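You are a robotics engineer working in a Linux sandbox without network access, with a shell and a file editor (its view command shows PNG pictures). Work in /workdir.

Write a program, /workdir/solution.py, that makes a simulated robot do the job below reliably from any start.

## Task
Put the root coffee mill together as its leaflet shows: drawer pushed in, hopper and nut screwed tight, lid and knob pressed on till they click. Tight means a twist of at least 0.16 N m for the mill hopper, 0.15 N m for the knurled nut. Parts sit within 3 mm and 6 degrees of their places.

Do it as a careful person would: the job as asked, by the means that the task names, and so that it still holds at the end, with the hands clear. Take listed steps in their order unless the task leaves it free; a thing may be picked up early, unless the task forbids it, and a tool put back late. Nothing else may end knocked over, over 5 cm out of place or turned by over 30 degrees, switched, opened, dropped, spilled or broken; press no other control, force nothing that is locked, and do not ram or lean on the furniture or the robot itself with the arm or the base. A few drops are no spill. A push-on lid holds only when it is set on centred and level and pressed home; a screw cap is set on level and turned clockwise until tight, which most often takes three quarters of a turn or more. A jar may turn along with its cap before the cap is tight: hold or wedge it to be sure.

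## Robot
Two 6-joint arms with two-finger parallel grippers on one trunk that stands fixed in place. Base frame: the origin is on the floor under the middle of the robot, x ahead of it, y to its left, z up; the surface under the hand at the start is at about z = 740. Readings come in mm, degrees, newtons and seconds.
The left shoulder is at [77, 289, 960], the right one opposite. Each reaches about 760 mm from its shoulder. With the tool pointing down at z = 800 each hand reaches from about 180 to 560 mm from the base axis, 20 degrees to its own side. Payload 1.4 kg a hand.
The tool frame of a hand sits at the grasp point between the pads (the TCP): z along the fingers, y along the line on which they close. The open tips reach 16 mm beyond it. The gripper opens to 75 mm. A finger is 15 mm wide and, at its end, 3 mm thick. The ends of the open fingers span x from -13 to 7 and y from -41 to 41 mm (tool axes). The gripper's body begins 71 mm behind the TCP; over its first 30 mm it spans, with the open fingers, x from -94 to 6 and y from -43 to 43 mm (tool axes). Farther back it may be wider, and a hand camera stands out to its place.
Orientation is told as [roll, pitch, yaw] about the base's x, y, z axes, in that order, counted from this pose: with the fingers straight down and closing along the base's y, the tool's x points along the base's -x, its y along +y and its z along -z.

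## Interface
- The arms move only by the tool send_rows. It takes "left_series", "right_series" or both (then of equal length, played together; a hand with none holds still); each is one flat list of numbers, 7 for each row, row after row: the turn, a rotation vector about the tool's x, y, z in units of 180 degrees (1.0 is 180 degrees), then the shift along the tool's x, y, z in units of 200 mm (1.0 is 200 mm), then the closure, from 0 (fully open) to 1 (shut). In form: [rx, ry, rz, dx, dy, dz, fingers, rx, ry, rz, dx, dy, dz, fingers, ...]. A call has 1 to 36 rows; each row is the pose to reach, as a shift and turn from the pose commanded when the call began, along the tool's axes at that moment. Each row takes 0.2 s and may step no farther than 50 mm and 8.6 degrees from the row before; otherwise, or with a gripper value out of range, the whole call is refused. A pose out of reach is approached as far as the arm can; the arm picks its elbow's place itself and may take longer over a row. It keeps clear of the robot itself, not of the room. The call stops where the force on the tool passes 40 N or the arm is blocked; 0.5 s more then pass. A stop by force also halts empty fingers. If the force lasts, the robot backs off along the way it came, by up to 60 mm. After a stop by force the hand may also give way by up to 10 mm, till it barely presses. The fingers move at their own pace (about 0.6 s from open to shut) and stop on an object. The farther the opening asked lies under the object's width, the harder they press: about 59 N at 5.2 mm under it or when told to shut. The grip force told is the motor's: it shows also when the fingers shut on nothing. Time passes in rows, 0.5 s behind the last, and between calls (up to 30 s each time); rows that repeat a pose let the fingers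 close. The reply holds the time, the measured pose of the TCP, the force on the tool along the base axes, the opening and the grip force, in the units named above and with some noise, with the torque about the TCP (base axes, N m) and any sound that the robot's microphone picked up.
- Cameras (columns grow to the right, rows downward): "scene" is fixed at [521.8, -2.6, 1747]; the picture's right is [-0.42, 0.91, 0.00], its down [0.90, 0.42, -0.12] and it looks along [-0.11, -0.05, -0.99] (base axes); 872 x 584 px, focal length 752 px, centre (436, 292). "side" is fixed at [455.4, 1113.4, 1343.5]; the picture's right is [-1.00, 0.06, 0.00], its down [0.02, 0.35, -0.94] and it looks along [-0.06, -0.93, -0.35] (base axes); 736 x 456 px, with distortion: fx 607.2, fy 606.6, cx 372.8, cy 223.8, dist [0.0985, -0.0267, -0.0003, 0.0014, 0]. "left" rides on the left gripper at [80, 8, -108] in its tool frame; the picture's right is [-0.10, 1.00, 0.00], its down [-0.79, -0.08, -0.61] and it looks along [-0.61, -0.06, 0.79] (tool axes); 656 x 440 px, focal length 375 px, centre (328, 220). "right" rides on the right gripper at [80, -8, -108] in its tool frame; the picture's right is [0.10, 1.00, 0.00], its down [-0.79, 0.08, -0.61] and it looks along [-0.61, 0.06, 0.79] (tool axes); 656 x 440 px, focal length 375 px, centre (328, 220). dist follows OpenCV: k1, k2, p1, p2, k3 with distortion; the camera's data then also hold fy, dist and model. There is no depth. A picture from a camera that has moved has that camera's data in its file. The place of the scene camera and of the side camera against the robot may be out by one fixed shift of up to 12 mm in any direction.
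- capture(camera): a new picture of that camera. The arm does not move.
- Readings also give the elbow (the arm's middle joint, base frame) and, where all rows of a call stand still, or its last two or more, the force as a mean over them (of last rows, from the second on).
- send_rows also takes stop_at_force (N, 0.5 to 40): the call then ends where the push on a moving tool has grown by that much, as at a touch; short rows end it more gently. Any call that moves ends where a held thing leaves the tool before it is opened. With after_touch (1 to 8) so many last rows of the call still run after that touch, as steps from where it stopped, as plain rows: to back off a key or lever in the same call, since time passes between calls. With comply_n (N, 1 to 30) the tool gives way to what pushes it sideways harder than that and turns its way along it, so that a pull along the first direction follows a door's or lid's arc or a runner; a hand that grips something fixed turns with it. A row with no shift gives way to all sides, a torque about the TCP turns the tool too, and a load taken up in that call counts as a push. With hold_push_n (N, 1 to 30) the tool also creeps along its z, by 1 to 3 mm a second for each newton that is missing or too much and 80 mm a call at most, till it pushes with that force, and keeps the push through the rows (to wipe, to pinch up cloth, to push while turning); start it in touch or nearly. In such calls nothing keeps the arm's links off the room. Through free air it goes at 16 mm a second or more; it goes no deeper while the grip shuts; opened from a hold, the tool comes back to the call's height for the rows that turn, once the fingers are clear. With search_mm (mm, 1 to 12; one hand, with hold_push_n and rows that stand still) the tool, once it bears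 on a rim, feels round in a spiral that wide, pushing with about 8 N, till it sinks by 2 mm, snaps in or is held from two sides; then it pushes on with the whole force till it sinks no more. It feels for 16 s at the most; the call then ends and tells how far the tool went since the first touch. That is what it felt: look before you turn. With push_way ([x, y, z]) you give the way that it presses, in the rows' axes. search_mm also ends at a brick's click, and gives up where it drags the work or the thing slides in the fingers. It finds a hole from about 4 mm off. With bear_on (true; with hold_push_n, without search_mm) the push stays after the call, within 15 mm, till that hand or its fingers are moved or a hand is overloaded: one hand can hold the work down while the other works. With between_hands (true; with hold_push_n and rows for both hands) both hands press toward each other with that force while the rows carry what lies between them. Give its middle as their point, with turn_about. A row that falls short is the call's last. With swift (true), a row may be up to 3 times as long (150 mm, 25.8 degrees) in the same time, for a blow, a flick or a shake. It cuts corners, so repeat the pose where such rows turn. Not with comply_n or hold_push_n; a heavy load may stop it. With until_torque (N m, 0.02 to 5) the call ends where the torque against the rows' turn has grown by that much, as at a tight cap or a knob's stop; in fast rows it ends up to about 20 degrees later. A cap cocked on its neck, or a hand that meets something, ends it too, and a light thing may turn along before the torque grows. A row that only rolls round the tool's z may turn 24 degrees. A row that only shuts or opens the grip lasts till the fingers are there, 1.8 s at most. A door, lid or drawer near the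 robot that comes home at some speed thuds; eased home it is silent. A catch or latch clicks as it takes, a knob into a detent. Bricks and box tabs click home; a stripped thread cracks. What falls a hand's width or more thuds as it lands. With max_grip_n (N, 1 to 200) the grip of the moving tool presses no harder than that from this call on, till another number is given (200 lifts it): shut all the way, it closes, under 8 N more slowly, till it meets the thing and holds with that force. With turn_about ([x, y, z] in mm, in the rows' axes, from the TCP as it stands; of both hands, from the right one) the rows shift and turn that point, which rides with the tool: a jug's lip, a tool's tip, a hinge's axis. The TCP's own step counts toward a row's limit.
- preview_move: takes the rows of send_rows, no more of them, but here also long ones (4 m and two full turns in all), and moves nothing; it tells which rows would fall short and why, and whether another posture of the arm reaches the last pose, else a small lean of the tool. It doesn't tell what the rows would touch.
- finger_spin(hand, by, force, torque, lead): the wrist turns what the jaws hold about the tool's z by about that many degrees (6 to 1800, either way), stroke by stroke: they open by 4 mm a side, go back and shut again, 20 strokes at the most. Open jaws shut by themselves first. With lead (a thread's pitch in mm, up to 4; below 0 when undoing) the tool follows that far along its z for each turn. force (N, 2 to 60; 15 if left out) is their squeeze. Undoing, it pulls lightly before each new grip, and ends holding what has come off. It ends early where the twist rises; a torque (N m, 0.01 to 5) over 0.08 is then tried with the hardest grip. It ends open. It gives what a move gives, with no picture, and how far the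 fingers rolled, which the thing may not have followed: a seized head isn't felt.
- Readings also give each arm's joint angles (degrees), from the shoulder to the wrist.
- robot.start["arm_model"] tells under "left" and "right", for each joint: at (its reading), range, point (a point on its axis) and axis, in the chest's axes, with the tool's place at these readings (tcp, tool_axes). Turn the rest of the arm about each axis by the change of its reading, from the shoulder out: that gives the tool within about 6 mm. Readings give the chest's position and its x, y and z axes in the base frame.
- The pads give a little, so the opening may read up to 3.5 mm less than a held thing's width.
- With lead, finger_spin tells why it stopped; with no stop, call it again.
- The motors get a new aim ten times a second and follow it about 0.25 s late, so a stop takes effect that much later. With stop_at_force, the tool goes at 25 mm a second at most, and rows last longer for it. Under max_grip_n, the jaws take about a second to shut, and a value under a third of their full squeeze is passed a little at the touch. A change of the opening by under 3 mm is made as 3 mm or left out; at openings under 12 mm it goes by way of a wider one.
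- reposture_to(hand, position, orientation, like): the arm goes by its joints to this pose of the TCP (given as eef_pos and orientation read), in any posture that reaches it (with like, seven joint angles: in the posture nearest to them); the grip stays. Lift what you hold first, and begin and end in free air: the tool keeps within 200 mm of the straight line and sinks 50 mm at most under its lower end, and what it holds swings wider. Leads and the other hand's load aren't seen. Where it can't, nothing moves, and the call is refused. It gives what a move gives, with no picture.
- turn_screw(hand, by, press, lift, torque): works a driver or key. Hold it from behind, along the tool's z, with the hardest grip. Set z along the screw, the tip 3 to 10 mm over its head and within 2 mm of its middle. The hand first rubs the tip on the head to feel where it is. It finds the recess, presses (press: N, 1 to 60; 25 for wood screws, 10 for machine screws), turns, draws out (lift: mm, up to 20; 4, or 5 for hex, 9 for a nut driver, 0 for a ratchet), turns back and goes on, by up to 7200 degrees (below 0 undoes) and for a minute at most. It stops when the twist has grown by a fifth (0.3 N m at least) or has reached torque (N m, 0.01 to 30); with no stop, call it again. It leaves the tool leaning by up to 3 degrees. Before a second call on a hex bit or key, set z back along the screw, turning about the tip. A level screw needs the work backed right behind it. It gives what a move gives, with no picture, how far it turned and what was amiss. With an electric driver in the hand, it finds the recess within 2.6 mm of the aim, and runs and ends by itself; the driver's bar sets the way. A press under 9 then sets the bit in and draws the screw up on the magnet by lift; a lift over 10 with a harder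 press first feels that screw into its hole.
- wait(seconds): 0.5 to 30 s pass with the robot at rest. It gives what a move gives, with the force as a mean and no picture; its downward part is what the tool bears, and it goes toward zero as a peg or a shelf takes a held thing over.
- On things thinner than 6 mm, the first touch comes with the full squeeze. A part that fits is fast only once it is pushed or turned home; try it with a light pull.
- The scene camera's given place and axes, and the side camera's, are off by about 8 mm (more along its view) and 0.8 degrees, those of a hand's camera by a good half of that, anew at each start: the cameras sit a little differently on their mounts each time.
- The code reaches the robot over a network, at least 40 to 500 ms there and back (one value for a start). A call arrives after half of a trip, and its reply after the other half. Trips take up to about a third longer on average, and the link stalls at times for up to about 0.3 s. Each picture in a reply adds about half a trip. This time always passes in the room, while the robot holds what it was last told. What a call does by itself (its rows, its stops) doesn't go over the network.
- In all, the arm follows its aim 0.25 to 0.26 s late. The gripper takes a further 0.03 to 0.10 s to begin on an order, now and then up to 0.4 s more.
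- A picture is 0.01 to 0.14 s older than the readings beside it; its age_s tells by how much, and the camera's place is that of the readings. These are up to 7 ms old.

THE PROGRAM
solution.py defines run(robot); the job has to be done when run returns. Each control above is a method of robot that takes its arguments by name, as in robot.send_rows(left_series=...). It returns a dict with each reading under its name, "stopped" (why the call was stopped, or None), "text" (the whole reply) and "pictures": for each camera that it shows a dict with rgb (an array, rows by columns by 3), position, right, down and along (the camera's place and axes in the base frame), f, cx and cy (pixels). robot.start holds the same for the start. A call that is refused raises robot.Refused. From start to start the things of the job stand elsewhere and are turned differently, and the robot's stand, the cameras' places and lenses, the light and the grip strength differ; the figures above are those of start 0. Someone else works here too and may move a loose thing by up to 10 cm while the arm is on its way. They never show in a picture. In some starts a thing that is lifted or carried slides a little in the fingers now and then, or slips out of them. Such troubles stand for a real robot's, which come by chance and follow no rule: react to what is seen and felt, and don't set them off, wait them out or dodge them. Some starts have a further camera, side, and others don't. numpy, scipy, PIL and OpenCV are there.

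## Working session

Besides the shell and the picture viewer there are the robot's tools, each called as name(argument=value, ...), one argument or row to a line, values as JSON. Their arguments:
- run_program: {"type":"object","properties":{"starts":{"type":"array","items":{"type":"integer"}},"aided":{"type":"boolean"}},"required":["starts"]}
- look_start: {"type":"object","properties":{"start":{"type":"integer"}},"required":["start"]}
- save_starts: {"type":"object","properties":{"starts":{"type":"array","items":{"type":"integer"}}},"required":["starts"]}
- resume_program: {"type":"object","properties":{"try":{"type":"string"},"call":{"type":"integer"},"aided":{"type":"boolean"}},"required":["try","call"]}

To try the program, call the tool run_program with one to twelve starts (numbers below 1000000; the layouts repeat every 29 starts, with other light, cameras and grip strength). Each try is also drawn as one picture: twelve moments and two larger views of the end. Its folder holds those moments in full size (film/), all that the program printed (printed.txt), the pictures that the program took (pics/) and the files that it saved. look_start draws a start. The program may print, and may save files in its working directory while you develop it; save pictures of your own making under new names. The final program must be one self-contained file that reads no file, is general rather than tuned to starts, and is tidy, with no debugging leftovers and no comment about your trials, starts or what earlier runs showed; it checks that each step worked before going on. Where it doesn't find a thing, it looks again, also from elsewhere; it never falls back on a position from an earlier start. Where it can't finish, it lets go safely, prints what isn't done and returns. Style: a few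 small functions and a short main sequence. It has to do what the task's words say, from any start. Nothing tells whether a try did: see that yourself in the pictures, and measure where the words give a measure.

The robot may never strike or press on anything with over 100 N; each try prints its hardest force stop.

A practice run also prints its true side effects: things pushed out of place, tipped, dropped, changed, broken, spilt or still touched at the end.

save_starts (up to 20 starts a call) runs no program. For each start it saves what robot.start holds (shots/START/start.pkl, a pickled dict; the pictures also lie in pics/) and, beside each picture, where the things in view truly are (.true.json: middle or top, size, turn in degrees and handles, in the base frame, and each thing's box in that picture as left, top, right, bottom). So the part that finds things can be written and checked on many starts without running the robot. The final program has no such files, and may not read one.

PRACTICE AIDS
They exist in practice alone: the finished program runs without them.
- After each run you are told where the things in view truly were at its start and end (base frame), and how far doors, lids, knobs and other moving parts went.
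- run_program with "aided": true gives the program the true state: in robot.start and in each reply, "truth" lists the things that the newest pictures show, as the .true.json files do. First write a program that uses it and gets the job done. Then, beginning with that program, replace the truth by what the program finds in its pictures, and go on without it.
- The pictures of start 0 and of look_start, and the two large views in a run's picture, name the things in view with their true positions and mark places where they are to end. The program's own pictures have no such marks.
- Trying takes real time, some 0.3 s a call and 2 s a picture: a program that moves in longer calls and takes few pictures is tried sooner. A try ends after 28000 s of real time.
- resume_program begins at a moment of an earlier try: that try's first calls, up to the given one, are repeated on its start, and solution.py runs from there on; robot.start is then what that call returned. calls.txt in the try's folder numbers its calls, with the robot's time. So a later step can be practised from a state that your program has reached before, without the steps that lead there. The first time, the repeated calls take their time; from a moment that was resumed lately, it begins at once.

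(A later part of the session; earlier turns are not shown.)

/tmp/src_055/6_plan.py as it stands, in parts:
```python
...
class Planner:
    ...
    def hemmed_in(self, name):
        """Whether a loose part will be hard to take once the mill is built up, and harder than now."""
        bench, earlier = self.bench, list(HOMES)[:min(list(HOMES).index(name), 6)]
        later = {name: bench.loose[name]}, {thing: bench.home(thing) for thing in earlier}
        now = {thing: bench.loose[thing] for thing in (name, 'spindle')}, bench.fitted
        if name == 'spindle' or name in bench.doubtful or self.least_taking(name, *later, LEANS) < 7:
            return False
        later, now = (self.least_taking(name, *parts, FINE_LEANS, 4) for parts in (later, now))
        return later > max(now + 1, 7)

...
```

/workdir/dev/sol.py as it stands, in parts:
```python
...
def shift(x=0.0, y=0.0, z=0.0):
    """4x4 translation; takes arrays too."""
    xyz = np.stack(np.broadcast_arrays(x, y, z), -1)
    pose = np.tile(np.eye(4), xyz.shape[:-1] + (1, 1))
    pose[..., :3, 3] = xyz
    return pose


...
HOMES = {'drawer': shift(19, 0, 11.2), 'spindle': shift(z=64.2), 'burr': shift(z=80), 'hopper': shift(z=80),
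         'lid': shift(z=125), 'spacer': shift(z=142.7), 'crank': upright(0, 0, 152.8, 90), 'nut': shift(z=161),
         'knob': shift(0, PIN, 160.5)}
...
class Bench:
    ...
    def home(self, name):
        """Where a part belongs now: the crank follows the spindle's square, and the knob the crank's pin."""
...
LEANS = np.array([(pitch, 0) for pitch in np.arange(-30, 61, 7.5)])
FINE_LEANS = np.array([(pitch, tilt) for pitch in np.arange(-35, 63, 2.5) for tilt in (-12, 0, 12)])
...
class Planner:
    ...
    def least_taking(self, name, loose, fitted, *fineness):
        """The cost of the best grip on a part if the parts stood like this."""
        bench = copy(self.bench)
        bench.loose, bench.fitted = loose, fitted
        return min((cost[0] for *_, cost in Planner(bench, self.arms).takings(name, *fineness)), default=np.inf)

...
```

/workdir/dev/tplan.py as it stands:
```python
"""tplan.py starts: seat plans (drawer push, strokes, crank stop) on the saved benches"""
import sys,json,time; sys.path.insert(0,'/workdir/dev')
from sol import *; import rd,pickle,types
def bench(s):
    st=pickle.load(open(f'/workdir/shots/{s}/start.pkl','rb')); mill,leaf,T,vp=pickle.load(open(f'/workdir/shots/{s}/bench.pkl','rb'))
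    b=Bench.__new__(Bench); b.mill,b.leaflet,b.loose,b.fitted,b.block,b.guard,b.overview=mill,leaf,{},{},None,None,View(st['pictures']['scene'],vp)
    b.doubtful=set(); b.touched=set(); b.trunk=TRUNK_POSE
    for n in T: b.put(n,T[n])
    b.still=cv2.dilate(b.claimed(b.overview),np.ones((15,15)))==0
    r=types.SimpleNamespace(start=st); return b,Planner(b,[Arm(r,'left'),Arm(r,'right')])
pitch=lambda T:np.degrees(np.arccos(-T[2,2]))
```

```bash
cd /workdir; cat src/5_bench.py
```

```text
# ---------------------------------------------------------------- what is where

KEYED = ('drawer', 'crank')    # the other parts are round
PERIOD = {'drawer': 360, 'crank': 360, 'spindle': 90}    # the spindle stands in a square block
MILL_FROM_ABOVE = BODY[:1] + LUGS + BODY[1:]
MILL_BLOCK = [BODY[0], Box('wood', (-50, 50), (-50, 50), (0, 80)), BODY[-1], *LUGS]
CRANK_WALL = [Box('iron', (10, 74), (-6.2, 6.2), (-153, 1)), *SHAPES['crank']]
STANDING, IN_BLOCK = {**SHAPES, 'spindle': BLOCK + [Round('steel', (30, 105), (5, 4))]}, shift(z=2)
# How parts can come to lie, as (roll, dip).
STANCES = {'drawer': [(0, 0), (90, 0), (180, 0), (-90, 0), (0, -90)], 'crank': [(0, 0), (90, 0), (180, 13), (-90, 0)],
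           'spindle': [(0, 0), (0, 95), (0, 78)], 'spacer': [(0, 0), (0, 90)],
           'burr': [(0, 0), (0, 90), (0, 180)], 'hopper': [(0, 0), (0, 90), (0, 180)]}
# Where the parts belong, in the mill's frame.
HOMES = {'drawer': shift(19, 0, 11.2), 'spindle': shift(z=64.2), 'burr': shift(z=80), 'hopper': shift(z=80),
         'lid': shift(z=125), 'spacer': shift(z=142.7), 'crank': upright(0, 0, 152.8, 90), 'nut': shift(z=161),
         'knob': shift(0, PIN, 160.5)}


def yaws(period=360, step=15):
    return spin('z', np.arange(0, period or 1, step))


def stances(name):
    """All ways in which a part can lie on the table."""
    turns = []
    for roll, dip in STANCES.get(name, [(0, dip) for dip in range(0, 181, 30)]):
        count = 18 if name in KEYED or name == 'spindle' and dip else max(1, round(14 * np.sin(np.radians(dip))))
        turns.append(yaws(360, 360 / count) @ spin('x', roll) @ spin('y', dip))
    return np.concatenate(turns)


def tumbling(name, pose, place, turn):
    """Freedom of a part that may tip over on the table, in its own axes."""
    follow = np.eye(6)
    follow[:3] = np.c_[pose[:3, :3].T, -np.radians(np.cross(np.eye(3), middle_of(SHAPES[name]))).T]
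    return follow @ spread(place, place, place / 3, turn, turn, turn if name in KEYED else 0.01) @ follow.T


def on_table(name, pose, place, turn):
    """Freedom of a part on the table."""
    if stands(pose):
        return spread(place, place, 0.2, 0.1, 0.1, turn if name in PERIOD else 0.01)
    return tumbling(name, pose, place, turn)


def centre(name, pose):
    return apply(pose, [middle_of(SHAPES[name])])[0]


def table_room(poses, hand):
    """Spare room under the hand at these TCP poses; the fingertips may touch the table."""
    local, needed = hand
    return (poses[..., 2, :3] @ local.T + poses[..., 2, 3:] - TABLE - needed)[..., local[:, 2] < 0].min(-1)


def teeth(view, pose, others):
    """Evidence that the burr's teeth show at the top of this pose and not at its bottom, from -2 to 2."""
    evidence, angle = 0, np.linspace(0, 2 * np.pi, 144, endpoint=False)
    for sign, z in ((1, 15.6), (-1, 0)):
        rings = np.array([apply(pose, circle(radius, z, count=144)[:, :3]) for radius in (13, 14, 15)])
        facing = sign * pose[:3, 2] @ (view.pose[:3, 3] - pose[:3, 3]) / norm(view.pose[:3, 3] - pose[:3, 3])
        if facing > 0.25 and (view.sees(rings[1]) & ~hidden(rings[1], view.pose[:3, 3], others)).mean() > 0.5:
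            light = np.log(view.sample(view.rgb.mean(2), view.pixels(rings)) + 10)
            ripple = abs(light @ np.exp(1j * TEETH * angle)).max() / 72
            evidence += sign * np.clip(ripple / 0.14 - 1, -1, 1)
    return evidence


def rank(name, view, options, others, turn, touched):
    """Fits a part on the table from each (score, pose, ...); gives (score, pose, support), best first.

    A part that the hands have not touched most likely stands.
    """
    shape, ranked = SHAPES[name], []
    for score, pose, *_ in options:
        found = fit(view, shape, likeness(view, shape, pose, 14)[1], tumbling(name, pose, 3, turn), others)
        middle = centre(name, found.pose)
        level = centre(name, resting(shape, middle, found.pose))[2]
        pose = resting(shape, view.on_level(view.pixels(middle[None]), level)[0], found.pose)
        score += (found.support - 0.22) * found.count * (1 if not stands(pose) else 1.1 if touched else 2.5)
        score += 40 * teeth(view, found.pose, others) if name == 'burr' else 0
        ranked.append((score, pose, found.support))
    return sorted(ranked, key=first, reverse=True)


def likely_stances(name, view, place):
    """(score, pose) for the ways in which a part may lie at a place: those that match its colours, and the level ones."""
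    shape = SHAPES[name]
    matches = sorted((likeness(view, shape, pose, 10) for pose in resting(shape, place, stances(name))), key=first)
    return [(0, pose) for k, (_, pose) in enumerate(matches[::-1]) if k < 24 or name not in KEYED and abs(pose[2, 2]) > 0.99]


def holds_spindle(view, block):
    freedom = spread(0.7, 0.7, 0.5, 0.7, 0.7, 0.1)
    return fit(view, SHAPES['spindle'], block @ IN_BLOCK, freedom, [(BLOCK, block)]).support > 0.22


def find_mill(views):
    """Its drawer side is the one toward the robot."""
    for view in views:
        for score, mill in search(view, MILL_FROM_ABOVE, (480, 0), 560, yaws(180))[:1]:
            if score > 0.3:
                return mill if mill[:2, 0] @ mill[:2, 3] < 0 else mill @ spin('z', 180)
    raise Trouble('the mill was not found')


def find_leaflet(view, mill):
    """The big bright sheet that leans back behind the mill."""
    light = cv2.GaussianBlur(np.log(view.rgb.mean(2) + 6), (0, 0), 1)
    bright = (light > np.median(light[view.colours()['table'] > 0.8]) + 0.35).astype(np.float32)
    bright = cv2.GaussianBlur(bright, (0, 0), 3) - 0.4
    sheet = np.array([(0, y, z) for y in range(-200, 201, 25) for z in range(10, 320, 30)])
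    border = np.array([(0, y, -14) for y in range(-200, 201, 10)]
                      + [(0, y, z) for y in (-224, 224) for z in range(10, 320, 15)])
    best = mill @ shift(-200)
    for step, count in ((20, 12), (5, 3)):
        offsets = step * np.arange(-count, count + 1)
        x, y, yaw = (grid.ravel() for grid in np.meshgrid(offsets, offsets, step * np.arange(-4, 5) / 4))
        poses = best @ shift(x, y) @ spin('z', yaw)
        inside, outside = (view.sample(bright, view.pixels(apply(poses @ LEAFLET_LEAN, points))).mean(1)
                           for points in (sheet, border))
        best = poses[np.argmax(inside - 0.5 * outside)]
    return best @ LEAFLET_LEAN


class Bench:
    """Poses of the mill, of its parts and of what stands around them. Doubtful parts have to be sought."""

    def __init__(self, overview, mill):
        self.overview, self.mill, self.leaflet, self.trunk = overview, mill, find_leaflet(overview, mill), TRUNK_POSE
        self.loose, self.fitted, self.block, self.guard = {}, {}, None, None
        self.doubtful, self.touched = set(SHAPES), set()
        self.survey(SHAPES)
        self.still = cv2.dilate(self.claimed(overview), np.ones((15, 15))) == 0    # pixels that never showed a part

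    def put(self, name, pose):
        """Notes a part on the table; a standing spindle is in its block."""
        self.loose[name] = upright(*pose[:2, 3], yaw=yaw_of(pose)) if stands(pose) else pose
        if name == 'spindle' and stands(pose):
            self.block, self.loose[name] = self.loose[name], self.loose[name] @ IN_BLOCK
        self.doubtful.discard(name)

    def stayed(self, name, before):
        """Whether a loose part still has about this pose. One that has moved may also have tipped over."""
        moved = difference(self.loose[name], before)
        if norm(moved[:3]) > 12 and name != 'spindle':
            self.doubtful.add(name)
        return norm(moved[:3]) <= 12 and abs(wrap(moved[5], PERIOD.get(name, 360))) < 15

    def home(self, name):
        """Where a part belongs now: the crank follows the spindle's square, and the knob the crank's pin."""
        home = self.mill @ HOMES[name]
        if name == 'crank' and 'spindle' in self.fitted:
            return upright(*home[:3, 3], yaw_of(self.fitted['spindle']))
        if name == 'knob' and 'crank' in self.fitted:
            return upright(*apply(self.fitted['crank'], [(PIN, 0, 22)])[0, :2], home[2, 3])
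        return home

    def things(self, without=()):
        """(shape, pose) of everything that is known, by name."""
        things = {name: (SHAPES[name], pose) for name, pose in {**self.loose, **self.fitted}.items()}
        things.update(mill=(BODY + LUGS, self.mill), leaflet=(LEAFLET, self.leaflet), trunk=(TRUNK, self.trunk))
        if self.block is not None:
            things['block'] = BLOCK, self.block
        if self.guard is not None:
            things['guard'] = SHUT_HAND, self.guard.pose
        return {name: thing for name, thing in things.items() if name not in without}

    def assembly(self, names):
        """The mill with these fitted parts as one shape."""
        return BODY + [Placed(SHAPES[name], inv(self.mill) @ self.fitted[name]) for name in names]

    def about_axis(self, angle):
        """A turn about the spindle."""
        return self.mill @ spin('z', angle) @ inv(self.mill)

    def distances(self, points, without=()):
        """Each thing's name with how far the points are from it; what lies under an overhang counts as solid."""
        flat = points.reshape(-1, 3)
        for name, (shape, pose) in self.things(without).items():
            shape = MILL_BLOCK if name == 'mill' else CRANK_WALL if name == 'crank' and name in self.fitted else shape
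            corners = apply(pose, corners_of(shape))
            near = np.flatnonzero(flat[:, 2] < corners[:, 2].max() + 44)
            near = near[((flat[near] > corners.min(0) - 44) & (flat[near] < corners.max(0) + 44)).all(1)]
            local, distance = apply(inv(pose), flat[near]), np.full(len(flat), 60.0)
            distance[near] = np.min([distance[near]] + [solid.distance(local) for solid in shape], 0)
            yield name, distance.reshape(points.shape[:-1])

    def room(self, poses, hand, without=()):
        """Spare room between the hand at these TCP poses and each thing."""
        room = {name: (distance - hand[1]).min(-1) for name, distance in self.distances(apply(poses, hand[0]), without)}
        return {**room, 'table': table_room(poses, hand)}

    def bare_spots(self):
        """Places on the table, the radius that is bare at each, and how far each is from its edge or foreign things."""
        view, steps = self.overview, np.arange(-400, 401, 4.0)
        grid = np.dstack([*np.meshgrid(self.mill[0, 3] + steps, self.mill[1, 3] + steps), np.full((201, 201), TABLE)])
        table = view.colours()['table'] > 0.4

        def radius(image, speck):
            area = view.sample(image.astype(np.uint8), view.pixels(grid))
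            area = np.pad(cv2.morphologyEx(area, cv2.MORPH_CLOSE, np.ones((speck, speck))), 1)
            return 4 * cv2.distanceTransform(area, cv2.DIST_L2, 3)[1:-1:6, 1:-1:6].ravel()

        return grid[::6, ::6].reshape(-1, 3), radius(table, 3), radius(table | ~self.still, 7)

    def claimed(self, view, without=()):
        """The pixels of the things whose place is sure."""
        image = np.zeros_like(view.blind)
        for shape, pose in self.things([*without, *self.doubtful, 'trunk', 'leaflet']).values():
            paint(view, shape, pose, image)
        return image

    def standing(self, view, name, near, radius):
        """Scores and poses of a doubtful part as it may stand in a view."""
        claimed = self.claimed(view, ['block'] * (name == 'spindle'))
        return search(view, STANDING[name], near, radius, yaws(PERIOD.get(name)), claimed)

    def survey(self, names):
        """Looks for these doubtful parts standing on the table; the likeliest finds claim their pixels first."""
        view = self.overview
        claimed = self.claimed(view, ['block'] * ('spindle' in names))
        finds = [(*find, name) for name in names for find in self.standing(view, name, self.mill[:2, 3], 440)]
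        for score, pose, name in sorted(finds, key=first, reverse=True):
            drawn = silhouette(view, STANDING[name], pose)
            if score > 0.45 and name in self.doubtful and (claimed[drawn] > 0).mean() < 0.4:
                claimed |= drawn
                self.put(name, pose)

    def update(self, view):
        """Takes in a new scene picture, and looks anew for the parts whose pixels have changed."""
        changed, self.overview = view.changes(self.overview), view
        self.still &= cv2.dilate(cv2.erode(changed.astype(np.uint8), np.ones((3, 3))), np.ones((13, 13))) == 0
        drawn = {name: silhouette(view, SHAPES[name], pose) for name, pose in self.loose.items()}
        moved = {name: pose for name, pose in self.loose.items()
                 if name not in self.doubtful and changed[drawn[name]].sum() > 0.2 * drawn[name].sum()}
        self.doubtful.update(moved)
        self.survey([name for name in moved if stands(moved[name])])
        for name, before in moved.items():
            self.stayed(name, before)

    def is_free(self, places):
        """Whether no thing whose place is sure takes up these places, or the table under them."""
        places = np.array([places, places * (1, 1, 0) + (TABLE + 4) * UP])
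        unsure = [*self.doubtful] + ['block'] * ('spindle' in self.doubtful)
        return np.all([distance.min(0) > {'trunk': 20, 'leaflet': 10}.get(thing, 0)
                       for thing, distance in self.distances(places, unsure)], 0)

    def is_hidden(self, places):
        """Whether the scene camera has no clear view of these places."""
        view, points = self.overview, (places[:, None] + circle(8, 0, count=4)[:, :3]).reshape(-1, 3)
        things = [*self.things(self.doubtful).values(), (PARKED_ARMS, self.trunk)]
        return (hidden(points, view.pose[:3, 3], things) | ~view.sees(points)).reshape(-1, 4).any(1)

    def has_changed(self, places):
        """Whether the scene camera has ever seen a part or a change at these places."""
        return self.overview.sample(self.still.astype(np.uint8), self.overview.pixels(places), outside=1)[:, 0] == 0

    def sightings(self, view, name, near, radius):
        """Up to two poses in which a view may show a doubtful part. One that never fell may be anywhere, but it stands."""
        touched, found = name in self.touched, {}
        finds = [] if touched else self.standing(view, name, near, radius)
        if touched or name != 'spindle':
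            claimed = self.claimed(view) | (self.still if view is self.overview else 0)
            finds += search(view, SHAPES[name], near, radius, stances(name), claimed)
        for score, pose in sorted(finds, key=first, reverse=True):
            place = centre(name, pose)[None]
            likely = self.is_hidden(place) if touched else stands(pose)
            least = 0.2 if self.has_changed(place) else 0.3 if likely else 0.5 if stands(pose) else 1
            if score > least and self.is_free(place) and all(norm(place - other) > 15 for other in found):
                found[tuple(place[0])] = pose
        return list(found.values())[:2]

    def hiding_places(self, near):
        """Free places around the mill, first those that the scene camera cannot see, and those near a point."""
        steps = np.arange(-320, 321, 20)
        places = apply(self.mill, [(x, y, 8) for x in steps for y in steps if np.hypot(x, y) < 330])
        places = places[self.is_free(places) & (places[:, 0] > 220)]
        return places[np.argsort(norm(places - near, axis=1) - 150 * self.is_hidden(places))]
```

```bash
cd /workdir/dev; ls /workdir/shots/*/bench.pkl | wc -l; cat > /tmp/hem.py <<'E'
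import sys; sys.path.insert(0,'/workdir/dev')
from tplan import *
import os
for s in range(29):
    if not os.path.exists(f'/workdir/shots/{s}/bench.pkl'): print(s,'none'); continue
    b,P=bench(s); b.fitted['drawer']=b.home('drawer'); del b.loose['drawer']; out=f'{s:2d}'
    for name in b.loose:
        if name=='spindle': continue
        earlier=list(HOMES)[:min(list(HOMES).index(name),6)]
        later={name:b.loose[name]},{t:b.home(t) for t in earlier}; now={t:b.loose[t] for t in (name,'spindle')},b.fitted
        c=P.least_taking(name,*later,LEANS)
        if c>3.5:
            l,n=(P.least_taking(name,*p,FINE_LEANS,4) for p in (later,now))
            out+=f' | {name} {np.round((inv(b.mill)@b.loose[name])[:2,3])} coarse {c:.1f} later {l:.1f} now {n:.1f}'
    print(out,flush=True)
E
OMP_NUM_THREADS=1 timeout 550 python3 /tmp/hem.py
```

```text
28
 0 | burr [-79. -70.] coarse 5.8 later 4.3 now 4.3
 1
 2
 3
4 none
 5 | hopper [ -37. -149.] coarse 3.8 later 2.9 now 2.9 | nut [-41. -84.] coarse 76.6 later 33.6 now 11.0
 6
 7 | spacer [-77. -73.] coarse inf later 36.8 now 36.8
 8
 9
10
11
12
13 | knob [-68. -55.] coarse 72.5 later 9.2 now 9.2
14 | nut [ -27. -109.] coarse 20.6 later 10.9 now 10.9
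15
16
17
18 | hopper [-118. -199.] coarse inf later 10.0 now 8.2
19
20 | spacer [223. 213.] coarse inf later 12.5 now 12.5 | nut [-102. -197.] coarse 29.7 later 8.8 now 8.2
21
22 | hopper [-79. -81.] coarse 4.3 later 4.1 now 4.1
23 | nut [-88. -63.] coarse 4.0 later 3.5 now 3.5
24
25
26
27
28
```

View /tmp/a.png

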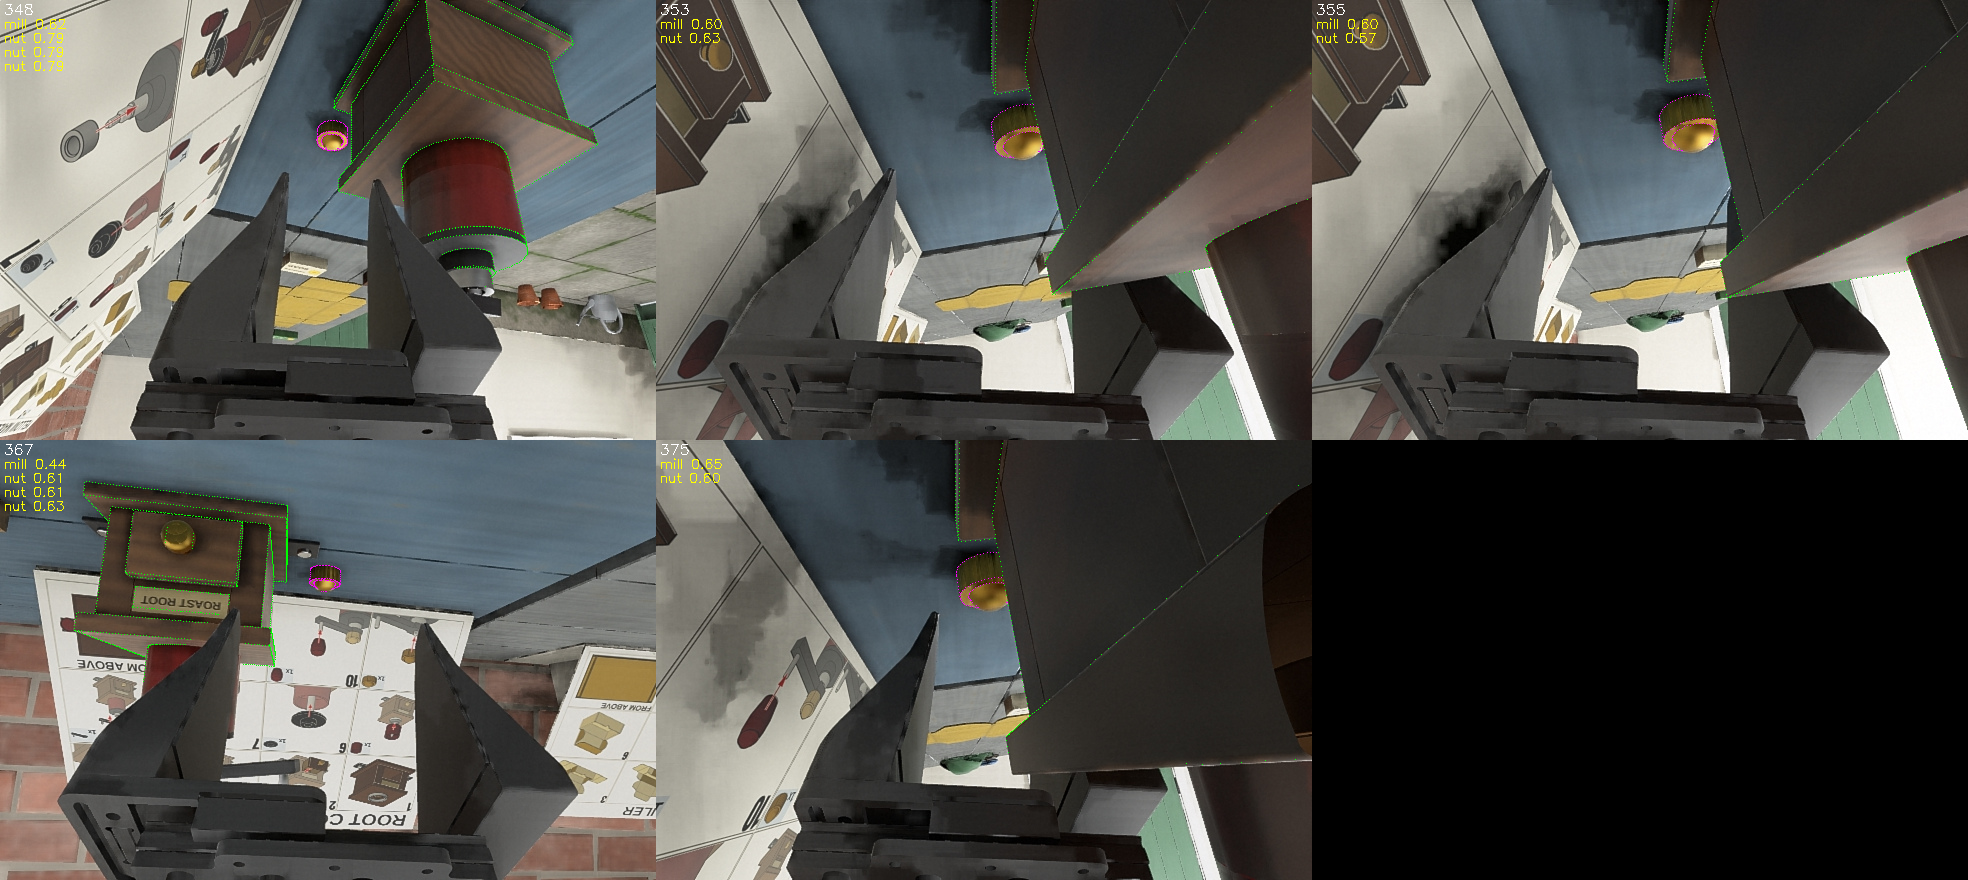

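```bash
cd /workdir; cat src/7_hands.py
```

```text
# ---------------------------------------------------------------- looking, taking and carrying

PARK = {'left': np.array([75.0, -10, 95, 80, 0, 0]), 'right': np.array([-75.0, -10, 95, 80, 0, 0])}
FIXED = spread(0.05, 0.05, 0.05, 0.05, 0.05, 0.05)
FIRM_GRIP, SLID_GRIP = spread(1, 0.5, 1, 0.4, 1.3, 0.4), spread(3, 0.7, 3, 1, 5, 1.5)
ON_MILL = {'drawer': spread(4, 0.5, 0.5, 0.1, 0.1, 0.5), 'crank': spread(0.4, 0.4, 2, 1, 3, 3),
           'spindle': spread(0.5, 0.5, 3, 1, 1, 3), 'knob': spread(2, 2, 3, 1, 1, 0.01)}


class Hands:
    """Both arms at the bench; one works while the other is parked."""

    def __init__(self, robot):
        self.robot, self.arms = robot, [Arm(robot, side) for side in SHOULDER]
        self.arms[0].other, self.arms[1].other = self.arms[::-1]
        for arm in self.arms:
            arm.calibrate_camera()
            arm.follow([arm.raised(arm.pose, [1070 - arm.pose[2, 3]])[0], PARK[arm.side]], speed=40)
        self.arm, self.clicked = self.arms[0], set()
        self.held = self.carry = self.gripped = self.in_hand = self.origin = None
        overview = self.overview()
        self.bench = Bench(overview, find_mill([overview] + [View(robot.start['pictures'][side]) for side in SHOULDER]))
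        self.planner = Planner(self.bench, self.arms)
        for arm in self.arms:
            self.align(arm)

    def travel(self, goal, load=()):
        self.arm.follow(self.planner.route(self.arm, goal, load))

    def park(self):
        if abs(self.arm.q - PARK[self.arm.side]).max() > 8:
            self.travel(self.arm.pose_at(PARK[self.arm.side]))

    def use(self, arm):
        if arm is not self.arm and self.arm is not self.bench.guard:
            self.park()
        self.arm = arm

    def withdraw(self):
        """Parks the working arm, then the one that stands guard."""
        if self.bench.guard:
            self.use(self.bench.guard)
            self.bench.guard = None
        self.park()
        for arm in self.arms:
            if arm.closure > 0.9:
                arm.set_gap(40)

    def overview(self):
        return View(self.robot.capture(camera='scene')['pictures']['scene'])

    def survey(self):
        self.withdraw()
        self.bench.update(self.overview())

    def look_at(self, target, distance, without=(), side=0):
        """A view of a point with the hand camera; the mill, where it shows, corrects the arm's errors."""
        self.travel(self.planner.viewpoint(self.arm, target, distance, without, side))
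        view = self.arm.look()
        self.see_mill(view, unsure=without)
        return view

    def align(self, arm):
        """Lets an arm learn its errors from two views of the mill, and with them where the robot stands."""
        bench, seen = self.bench, 0
        self.use(arm)
        for distance, side in ((300, 0), (200, 0), (300, 30), (200, -30), (250, 60)):
            self.travel(self.planner.viewpoint(arm, bench.mill[:3, 3] + 60 * UP, distance, ['mill'], side))
            seen += self.see_mill_anew(arm.look())
            if seen == 2:
                bench.trunk = shift_by((arm.pose - forward(arm.side, arm.q))[:3, 3]) @ TRUNK_POSE
                return
        raise Trouble(f'the {arm.side} camera does not see the mill')

    def in_view(self, without):
        """What may hide things from the camera."""
        held = [(SHAPES[self.held], self.arm.pose @ self.in_hand)] if self.held else []
        return held + list(self.bench.things([*without, 'trunk', 'leaflet']).values())

    def see_mill(self, view, guess=None, unsure=()):
        """Corrects the arm's errors by the mill and those of its parts whose place is sure."""
        bench, turning = self.bench, ['knob'] if self.held == 'knob' else ['crank', 'knob']
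        sure = [name for name in bench.fitted if name not in (*unsure, *turning)]
        others = self.in_view(['mill', *sure])
        return self.arm.observe(view, bench.assembly(sure), bench.mill, FIXED, others, guess) is not None

    def see_mill_anew(self, view):
        """As see_mill, for an arm that may be far from where it is thought to be: the mill's colours lead to it."""
        mill, others = self.bench.mill, self.in_view(['mill'])
        guesses = [mill] + [likeness(view, MILL_BLOCK, mill @ spin('z', turn), 70, False)[1] for turn in (-6, 0, 6)]
        doubt = self.arm.doubt_of(mill) + FIXED
        return self.see_mill(view, max((fit(view, BODY, guess, doubt, others) for guess in guesses), key=merit).pose)

    def see_fitted(self, name, view=None):
        """Measures a part on the mill; tells whether it is seen there. The crank may have swung, the drawer stuck."""
        arm, bench = self.arm, self.bench
        if view is None:
            view = arm.look()
            self.see_mill(view, unsure=[name])
        shape, pose, others = SHAPES[name], bench.fitted[name], self.in_view([name])
        if name in KEYED:
            level = upright(*pose[:3, 3], yaw_of(pose))
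            turned = [level @ spin('z', turn) @ spin('y', dip) for turn in range(-12, 13, 3) for dip in (-7, 0, 7)]
            options = turned if name == 'crank' else bench.home(name) @ shift(np.arange(0, 37, 2))
            pose = max(options, key=lambda option: confirmed(view, shape, option, others))
        pose = arm.observe(view, shape, pose, ON_MILL.get(name, spread(0.6, 0.6, 3, 1, 1, 0.01)), others)
        if pose is not None:
            bench.fitted[name] = pose
        return pose is not None

    def see_crank(self):
        """Finds with the scene camera how far the crank is turned from the leaflet's direction."""
        bench, riders = self.bench, [name for name in ('crank', 'knob') if name in self.bench.fitted]
        self.withdraw()
        view, axis = self.overview(), shift_by(bench.home('crank')[:3, 3])
        mill = bench.assembly([name for name in bench.fitted if name not in riders])
        view.pose = bench.mill @ inv(fit(view, mill, bench.mill, spread(2, 2, 1, 0.3, 0.3, 1.5)).pose) @ view.pose
        shape = [Placed(SHAPES[name], inv(HOMES['crank']) @ HOMES[name]) for name in riders]
        others = self.in_view(riders)
        guesses, colours = axis @ yaws(360, 2), view.colours()
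        bar = view.pixels(apply(guesses, [(x, y, 7) for x in range(30, 60, 2) for y in (-3, 0, 3)]))
        iron = view.sample(colours['iron'] + colours['dark'], bar).mean(1)
        scores = iron * [confirmed(view, shape, pose, others) for pose in guesses]
        found = max((fit(view, shape, pose, spread(1, 1, 1, 0.5, 2, 2), others)
                     for pose in guesses[np.argsort(-scores)[:3]]), key=merit)
        if found.support < 0.2:
            raise Trouble('the crank is not seen')
        for name in riders:
            bench.fitted[name] = axis @ spin('z', yaw_of(found.pose)) if name == 'crank' else bench.home(name)
        return wrap(yaw_of(found.pose) - yaw_of(bench.mill @ HOMES['crank']))

    def see_part(self, name, view, radius=0):
        """Measures where a loose part is, seeking it first within the radius; tells whether it is there."""
        bench = self.bench
        shape, pose = SHAPES[name], bench.loose[name]
        in_block, colours = name == 'spindle' and stands(pose), STANDING[name] if stands(pose) else shape
        if in_block:
            shape, pose = BLOCK + [Placed(shape, IN_BLOCK)], upright(*pose[:2, 3], yaw=yaw_of(pose))
        others = self.in_view([name, 'block'] if in_block else [name])
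        if radius:
            turns = yaws(PERIOD.get(name) if stands(pose) else None) @ pose
            more = range(-45, 45, 15) if in_block else (0, 180) if len(turns) > 1 else ()
            guesses, middle = [pose], [middle_of(colours)]
            for score, match in search(view, colours, apply(pose, middle)[0], radius, turns)[:1]:
                options = np.array([pose] + [spin('z', turn) @ match for turn in more])
                guesses += list(resting(colours, apply(match, middle)[0], options)) * (score > 0.3)
            found = max((fit(view, shape, guess, on_table(name, guess, 4, 6), others) for guess in guesses), key=merit)
            if len(guesses) == 1 and (found.support < 0.42 or found.count < 60):
                return False
            pose = found.pose
        elif len(edges_in_view(view, shape, pose, others)) < 40:
            return True
        pose = self.arm.observe(view, shape, pose, on_table(name, pose, 3, 3), others)
        if pose is None or in_block and radius and not holds_spindle(view, pose):
            return False
        bench.put(name, pose)
        return True

    def inspect(self, name):
        """Looks at a loose part from near; tells whether it is about where it was thought to be."""
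        bench, before = self.bench, self.bench.loose[name]
        seen = self.see_part(name, self.look_at(centre(name, before) * (1, 1, 0) + (TABLE + 12) * UP, 190, [name]), 40)
        if not seen:
            self.arm.mishaps.append(self.arm.pose)
            self.survey()
            if bench.stayed(name, before):
                bench.doubtful.add(name)
        return seen and bench.stayed(name, before)

    def examine(self, name, guess):
        """Tells from two sides how a doubtful part lies near a guess; True if it is there."""
        bench, place = self.bench, centre(name, guess)
        bench.loose[name] = guess
        self.use(self.planner.nearest_arm(place))
        self.arm.set_gap(75)
        view = self.look_at(place, 190, [name], -30)
        if name == 'spindle' and stands(guess) and self.see_part(name, view, 40):
            return True
        found = bench.sightings(view, name, place, 40)
        if not found:
            return False
        place = centre(name, found[0])
        options = rank(name, view, likely_stances(name, view, place), self.in_view([name]), 9, name in bench.touched)[:10]
        bench.loose[name] = options[0][1]
        view = self.look_at(place, 190, [name], 30)
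        _, pose, support = rank(name, view, options, self.in_view([name]), 3, name in bench.touched)[0]
        colours = likeness(view, SHAPES[name], pose, 2)[0]
        if support < 0.22 or colours < 0.3 or support + colours < 0.7 or not bench.is_free(centre(name, pose)[None]):
            return False
        bench.put(name, pose)
        if name in KEYED and stands(pose):
            self.see_part(name, view, 40)    # tells its two ends apart
        return True

    def sweep(self, name):
        """Where a doubtful part may be: in the scene picture, at its last place, or as the hand cameras see the table."""
        bench, last = self.bench, self.bench.loose.get(name)
        self.survey()
        if last is not None:
            yield from bench.sightings(bench.overview, name, last[:2, 3], 130)
            yield last
        yield from bench.sightings(bench.overview, name, bench.mill[:2, 3], 440)
        places = bench.hiding_places((bench.mill if last is None else last)[:3, 3])
        for _ in range(8):
            target, places = places[0], places[norm(places - places[0], axis=1) > 40]
            bench.loose.pop(name, None)
            self.use(self.planner.nearest_arm(target))
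            with suppress(OutOfReach):
                view = self.look_at(target, 260)
                covered = hidden(places, view.pose[:3, 3], self.in_view([]))
                places = places[~view.sees(places) | covered | (norm(places - target, axis=1) > 130)]
                yield from bench.sightings(view, name, target, 130)
            if not len(places):
                return

    def seek(self, name):
        """Looks for a part on the table; tells whether it is found."""
        bench, tried = self.bench, []
        bench.doubtful.add(name)
        for guess in self.sweep(name):
            if all(norm(centre(name, guess) - place) > 15 for place in tried):
                tried.append(centre(name, guess))
                with suppress(OutOfReach):
                    if self.examine(name, guess):
                        return True
        bench.loose.pop(name, None)
        bench.doubtful.remove(name)
        return False

    def clear_doubts(self, needed):
        """Seeks the parts that have fallen, were moved or have not been seen."""
        bench = self.bench
        for name in sorted(bench.doubtful | {needed} - set(bench.loose)):
            self.seek(name)
        if needed not in bench.loose:
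            raise Trouble(f'the {needed} was not found')

    def fit_held(self, view, in_hand, slack):
        """Fits the held part; slack is how it may have moved, in tool axes."""
        follow = to_vector(inv(in_hand) @ np.array([from_vector(step) for step in np.eye(6)]) @ in_hand).T
        follow[5] *= self.held in KEYED
        doubt = follow @ slack @ follow.T + FIXED
        return fit(view, SHAPES[self.held], self.arm.pose @ in_hand, doubt, self.in_view([])[1:])

    def see_held(self, view, floor=TABLE):
        """Measures how the part sits in the fingers, where it may have slid or tipped, though not below a floor."""
        found, *fits = (self.fit_held(view, self.gripped, slack) for slack in (FIRM_GRIP, SLID_GRIP))
        if max(found.support, fits[0].support) < 0.45:
            drops = np.arange(3, min(corners_of(SHAPES[self.held])[:, 2].max() - self.carry.hold.tip, 45), 6)
            guesses = [shift(z=10) @ spin('y', tip) @ shift(z=-10) @ self.gripped @ shift(z=-drop)
                       for drop in drops for tip in (-10, 0, 10)]
            fits += [self.fit_held(view, guess, SLID_GRIP) for guess in guesses]
        slid = max((wide for wide in fits if wide.pose[2, 3] > floor - 3), key=lambda f: f.support, default=found)
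        if slid.support > max(found.support / 0.8, found.support + 0.8 / np.sqrt(slid.count + 1), 0.36):
            found, self.gripped = slid, inv(self.arm.pose) @ slid.pose
        if found.support < 0.27:
            raise Trouble(f'the {self.held} has shifted in the fingers')
        self.in_hand = inv(self.arm.pose) @ found.pose

    def grip(self, name, hold, force=200):
        self.arm.set_gap(0, max_grip_n=force)
        if not -5.5 < self.arm.gap - hold.width < (2.5 if hold.fits else 9):
            raise Trouble(f'the fingers missed the {name}')

    def hold(self, carry, pose):
        """Shuts the fingers on a part that is at this pose."""
        self.in_hand = self.gripped = inv(self.arm.pose) @ pose
        self.grip(carry.name, carry.hold)
        self.held, self.carry = carry.name, carry

    def descend(self, carry):
        """Lowers the hand to a part on the table by sight; tells whether the part is still there."""
        arm, bench, name = self.arm, self.bench, carry.name
        arm.set_gap(carry.hold.opening)
        tool = bench.loose[name] @ carry.tool
        above = np.clip(apply(bench.loose[name], corners_of(SHAPES[name]))[:, 2].max() - tool[2, 3] + 23, 20, 30)
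        clear = self.planner.headroom(arm, tool, above)
        self.travel(arm.pose_at(arm.raised(tool, [clear], 0)[0]))
        if clear > above:
            self.see_mill(arm.look())
            arm.lift(above, tool)
        for approach in (lambda goal: arm.move(shift(z=4) @ goal), lambda goal: arm.settle(goal, (1.5, 1.5, 1.5))):
            view = arm.look()
            self.see_mill(view)
            if not self.see_part(name, view):
                arm.lift(clear, tool)
                return False
            approach(bench.loose[name] @ carry.tool)
        bench.doubtful.add(name)
        bench.touched.add(name)
        return True

    def drag(self, carry):
        """Draws a ring along the table by its hole."""
        arm, loose = self.arm, self.bench.loose
        path = arm.joints_for(shift_by(np.linspace((0, 0, 0), (carry.goal - loose[carry.name])[:3, 3], 20)) @ arm.pose)
        path = np.vstack([path[[0] * 4], path])
        arm.play(path + sag(path) + arm.preload(-7 * UP) + arm.tremor(len(path)) / 2)
        loose[carry.name] = carry.goal
        arm.relax()
        arm.lift(self.planner.headroom(arm, arm.pose, 25))

    def take(self, carry):
        """Grips the part between the fingers and lifts it clear."""
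        arm, bench, name = self.arm, self.bench, carry.name
        self.origin = shift_by(carry.hold.aside * arm.pose[:3, 1] * (1, 1, 0)) @ bench.loose[name]
        self.hold(carry, self.origin)
        del bench.loose[name]
        bench.doubtful.remove(name)
        tool = arm.pose
        for _ in range(3):
            missing = self.origin[2, 3] + 25 - (arm.pose @ self.in_hand)[2, 3]
            if missing > 7:
                arm.lift((arm.pose - tool)[2, 3] + missing, tool)
                if carry.fits:
                    self.see_held(arm.look())
        clear = self.planner.headroom(arm, tool, 25)
        if clear > 25:
            arm.lift(max(clear, (arm.pose - tool)[2, 3]), tool)

    def carry_to(self, goal):
        goal, load = goal @ inv(self.in_hand), apply(self.in_hand, corners_of(SHAPES[self.held]))
        for pose in [*self.planner.stopovers(self.arm, goal, load), goal]:
            self.travel(pose, load)

    def locate(self):
        """Measures the held part against the mill and gives its pose in the mill's frame."""
        view = self.arm.look()
        self.see_mill(view)
        self.see_held(view, self.bench.home(self.held)[2, 3])
        return inv(self.bench.mill) @ self.arm.pose @ self.in_hand

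    def line_up(self, goal, within, free=True):
        """Brings the held part to a pose at the mill, by sight."""
        for _ in range(6 if free else 3):
            self.locate()
            if self.arm.is_at(goal, within, self.in_hand):
                break
            self.arm.move(goal, self.in_hand, free=free)

    def release(self):
        """Opens the fingers and tells where the part was left."""
        pose = self.arm.pose @ self.in_hand
        self.arm.relax()
        self.arm.set_gap(replace(self.carry.hold, aside=0).opening)
        self.held = None
        return pose

    def put_down(self, goal):
        """Leaves the held part on the table; if it was not upright, it has to be sought again."""
        name, arm, bench = self.held, self.arm, self.bench
        self.carry_to(shift(z=20) @ goal)
        with suppress(Trouble):
            arm.follow(arm.raised(goal @ inv(self.in_hand), np.linspace(16, -2, 5), 0), speed=8, free=False)
        bench.put(name, self.release())
        if tilt_of(goal) > 1 or not stands(self.origin):
            bench.doubtful.add(name)
        arm.lift(25)

    def back_off(self, height):
        """Lifts the hand; where it hangs on something, it first draws it away from the trunk or its camera from the mill."""
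        arm = self.arm
        try:
            arm.lift(height)
        except Trouble:
            away = ((arm.pose @ arm.mount) - self.bench.mill)[:3, 3] * (1, 1, 0)
            away = np.array([1, 0, 0]) if arm.pose[0, 3] < 270 else away
            arm.follow([arm.joints_for(shift_by(20 * away / norm(away)) @ arm.pose).clip(*arm.limits)], 8)
            arm.lift(height)

    def recover(self):
        """Puts back what is still held, withdraws and looks anew."""
        arm, bench, name = self.arm, self.bench, self.held
        pose = arm.pose @ self.in_hand if name else None
        if name and arm.gap > 2:
            local = inv(bench.mill) @ pose
            if name == 'drawer' and local[0, 3] < 105 and abs(local[1, 3]) < 20 and local[2, 3] < 30:
                arm.move(shift(*(108 - local[0, 3]) * bench.mill[:3, 0]) @ arm.pose)
            self.back_off(max(ARRIVAL.get(name, OVER_SPINDLE) - local[2, 3], 5) if norm(local[:2, 3]) < 80 else 25)
            goals = self.origin @ twins(name if stands(self.origin) else 'drawer')
            cost = self.planner.rate_held(name, arm, self.carry.hold, goals @ inv(self.in_hand))
            self.put_down(goals[cost.argmin()])
        else:
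            self.held = None
            arm.set_gap(max(min(arm.gap + 14, 75), 75 * (1 - arm.closure)))
            self.back_off(self.planner.headroom(arm, arm.pose, 30))
        if name:
            bench.loose.setdefault(name, resting(SHAPES[name], centre(name, pose), pose))
            bench.doubtful.add(name)
        self.survey()
```

```bash
cd /workdir; cat > /tmp/ed.py <<'E'
import sys; sys.path.insert(0,'/tmp'); from e import sub
sub('/workdir/src/6_plan.py','''        """Whether a loose part will be hard to take once the mill is built up, and harder than now."""
        bench, earlier = self.bench, list(HOMES)[:min(list(HOMES).index(name), 6)]
        later = {name: bench.loose[name]}, {thing: bench.home(thing) for thing in earlier}
        now = {thing: bench.loose[thing] for thing in (name, 'spindle')}, bench.fitted
''','''        """Whether a loose part may be hard to take once the mill is built up, and harder than now."""
        bench, earlier = self.bench, list(HOMES)[:min(list(HOMES).index(name), 6)]
        toward = (bench.mill - bench.loose[name])[:2, 3]
        nearer = {name: shift(*4 * toward / norm(toward)) @ bench.loose[name]}    # its place is not exact
        later = nearer, {thing: bench.home(thing) for thing in earlier}
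        now = {'spindle': bench.loose['spindle'], **nearer}, bench.fitted
''')
E
python3 /tmp/ed.py; dev/build.sh dev/log.py; cat > /tmp/t208b.py <<'E'
import sys,time; sys.path.insert(0,'/workdir/dev'); import ck, numpy as np, glob, os
runs=sys.argv[1:]
for run in runs:
    if not os.path.exists(f'/workdir/runs/{run}/ck_1.pkl'): continue
    try: G,h=ck.get(run,1)
    except Exception as e: print(run,'load',e); continue
    b=h.bench; P=h.planner; out=f'{run} L{int(run.split("start")[1])%29}'
    HOMES=G['HOMES']; shift=G['shift']
    if 'spindle' not in b.loose: continue
    for name in b.loose:
        if name=='spindle': continue
        earlier=list(HOMES)[:min(list(HOMES).index(name),6)]
        tw=(b.mill-b.loose[name])[:2,3]; res=''
        for m in (4,0):
            near={name:shift(*m*tw/np.linalg.norm(tw))@b.loose[name]}
            later=near,{t:b.home(t) for t in earlier}; now={'spindle':b.loose['spindle'],**near},b.fitted
            c=P.least_taking(name,*later,G['LEANS'])
            if c<7 and m: break
            l,n=(P.least_taking(name,*p,G['FINE_LEANS'],4) for p in (later,now))
            res+=f' m{m}: {c:.1f} later {l:.1f} now {n:.1f}{" EARLY" if c>=7 and l>max(n+1,7) else ""}'
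        if res: out+=f' | {name}'+res
    print(out,flush=True)
E
ls runs | awk -F_start '{l=$2%29; if ((l==5||l==7||l==13||l==14||l==18||l==20||l==0||l==22||l==23) && $1+0>=43) print $0}' | tr '\n' ' '
```

```text
045_start20 045_start63 045_start7 045_start72 045_start76 046_start18 046_start34 046_start43 046_start47 046_start63 046_start7 046_start76 047_start47 047_start63 048_start43 049_start116 049_start129 049_start139 050_start150 050_start152 050_start159 050_start163 050_start165 051_start179 051_start181 051_start187 051_start188 051_start194 051_start196 052_start194 053_start187 054_start196 055_start203 055_start208 055_start210 055_start216 055_start217 055_start221 055_start223 
```

```bash
cd /workdir; (OMP_NUM_THREADS=1 timeout 550 python3 /tmp/t208b.py 045_start63 046_start34 050_start150 051_start179 055_start208 055_start210 055_start216 055_start217 055_start221 > /tmp/o1 2>&1 &) ; OMP_NUM_THREADS=1 timeout 550 python3 /tmp/t208b.py 055_start223 055_start203 051_start181 051_start187 051_start188 051_start194 051_start196 050_start159 050_start163 050_start165 > /tmp/o2 2>&1; sleep 5; cat /tmp/o1 /tmp/o2
```

```text
045_start63 L5 | nut m4: 10.5 later 7.8 now 6.9 m0: 31.7 later 10.9 now 6.7 EARLY
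046_start34 L5 | nut m4: 14.0 later 13.9 now 6.7 EARLY m0: 31.3 later 7.0 now 6.4
050_start150 L5 | nut m4: 109.9 later 22.1 now 8.7 EARLY m0: 64.2 later 20.4 now 9.9 EARLY
051_start179 L5 | nut m4: 57.3 later 19.2 now 11.0 EARLY m0: 33.2 later 16.2 now 14.8 EARLY
055_start208 L5 | nut m4: 10.2 later 12.0 now 6.7 EARLY m0: 31.2 later 7.1 now 6.4
055_start210 L7 | spacer m4: inf later inf now inf m0: inf later inf now inf
055_start216 L13 | knob m4: inf later 7.3 now 7.3 m0: 25.6 later 6.1 now 6.1
055_start217 L14 | nut m4: 23.4 later 12.2 now 12.2 m0: 32.5 later 11.0 now 11.0
055_start221 L18 | hopper m4: inf later 8.5 now 7.3 EARLY m0: inf later 12.6 now 9.1 EARLY
055_start223 L20 | nut m4: 9.9 later 4.2 now 4.2 m0: 10.6 later 4.9 now 4.9 | spacer m4: 28.1 later 3.9 now 3.9 m0: inf later 5.5 now 5.5
055_start203 L0 | burr m4: 16.0 later 5.1 now 5.1 m0: 14.5 later 4.8 now 4.8
051_start181 L7 | spacer m4: inf later inf now inf m0: inf later inf now inf
051_start187 L13 | knob m4: 62.2 later 8.5 now 8.5 m0: 21.2 later 7.1 now 7.1
051_start188 L14
051_start194 L20 | nut m4: 7.9 later 4.7 now 4.7 m0: 8.8 later 5.6 now 5.6 | spacer m4: 39.0 later 9.5 now 9.5 m0: inf later 16.6 now 16.6
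051_start196 L22
050_start159 L14 | nut m4: 28.1 later 12.6 now 12.6 m0: 52.1 later 12.0 now 12.0
050_start163 L18 | hopper m4: inf later 7.1 now 6.6 m0: inf later 9.3 now 7.5 EARLY
050_start165 L20 | nut m4: 7.2 later 4.6 now 4.6 m0: 8.3 later 5.6 now 5.6 | spacer m4: 37.7 later 6.4 now 6.4 m0: inf later 12.8 now 12.8
```

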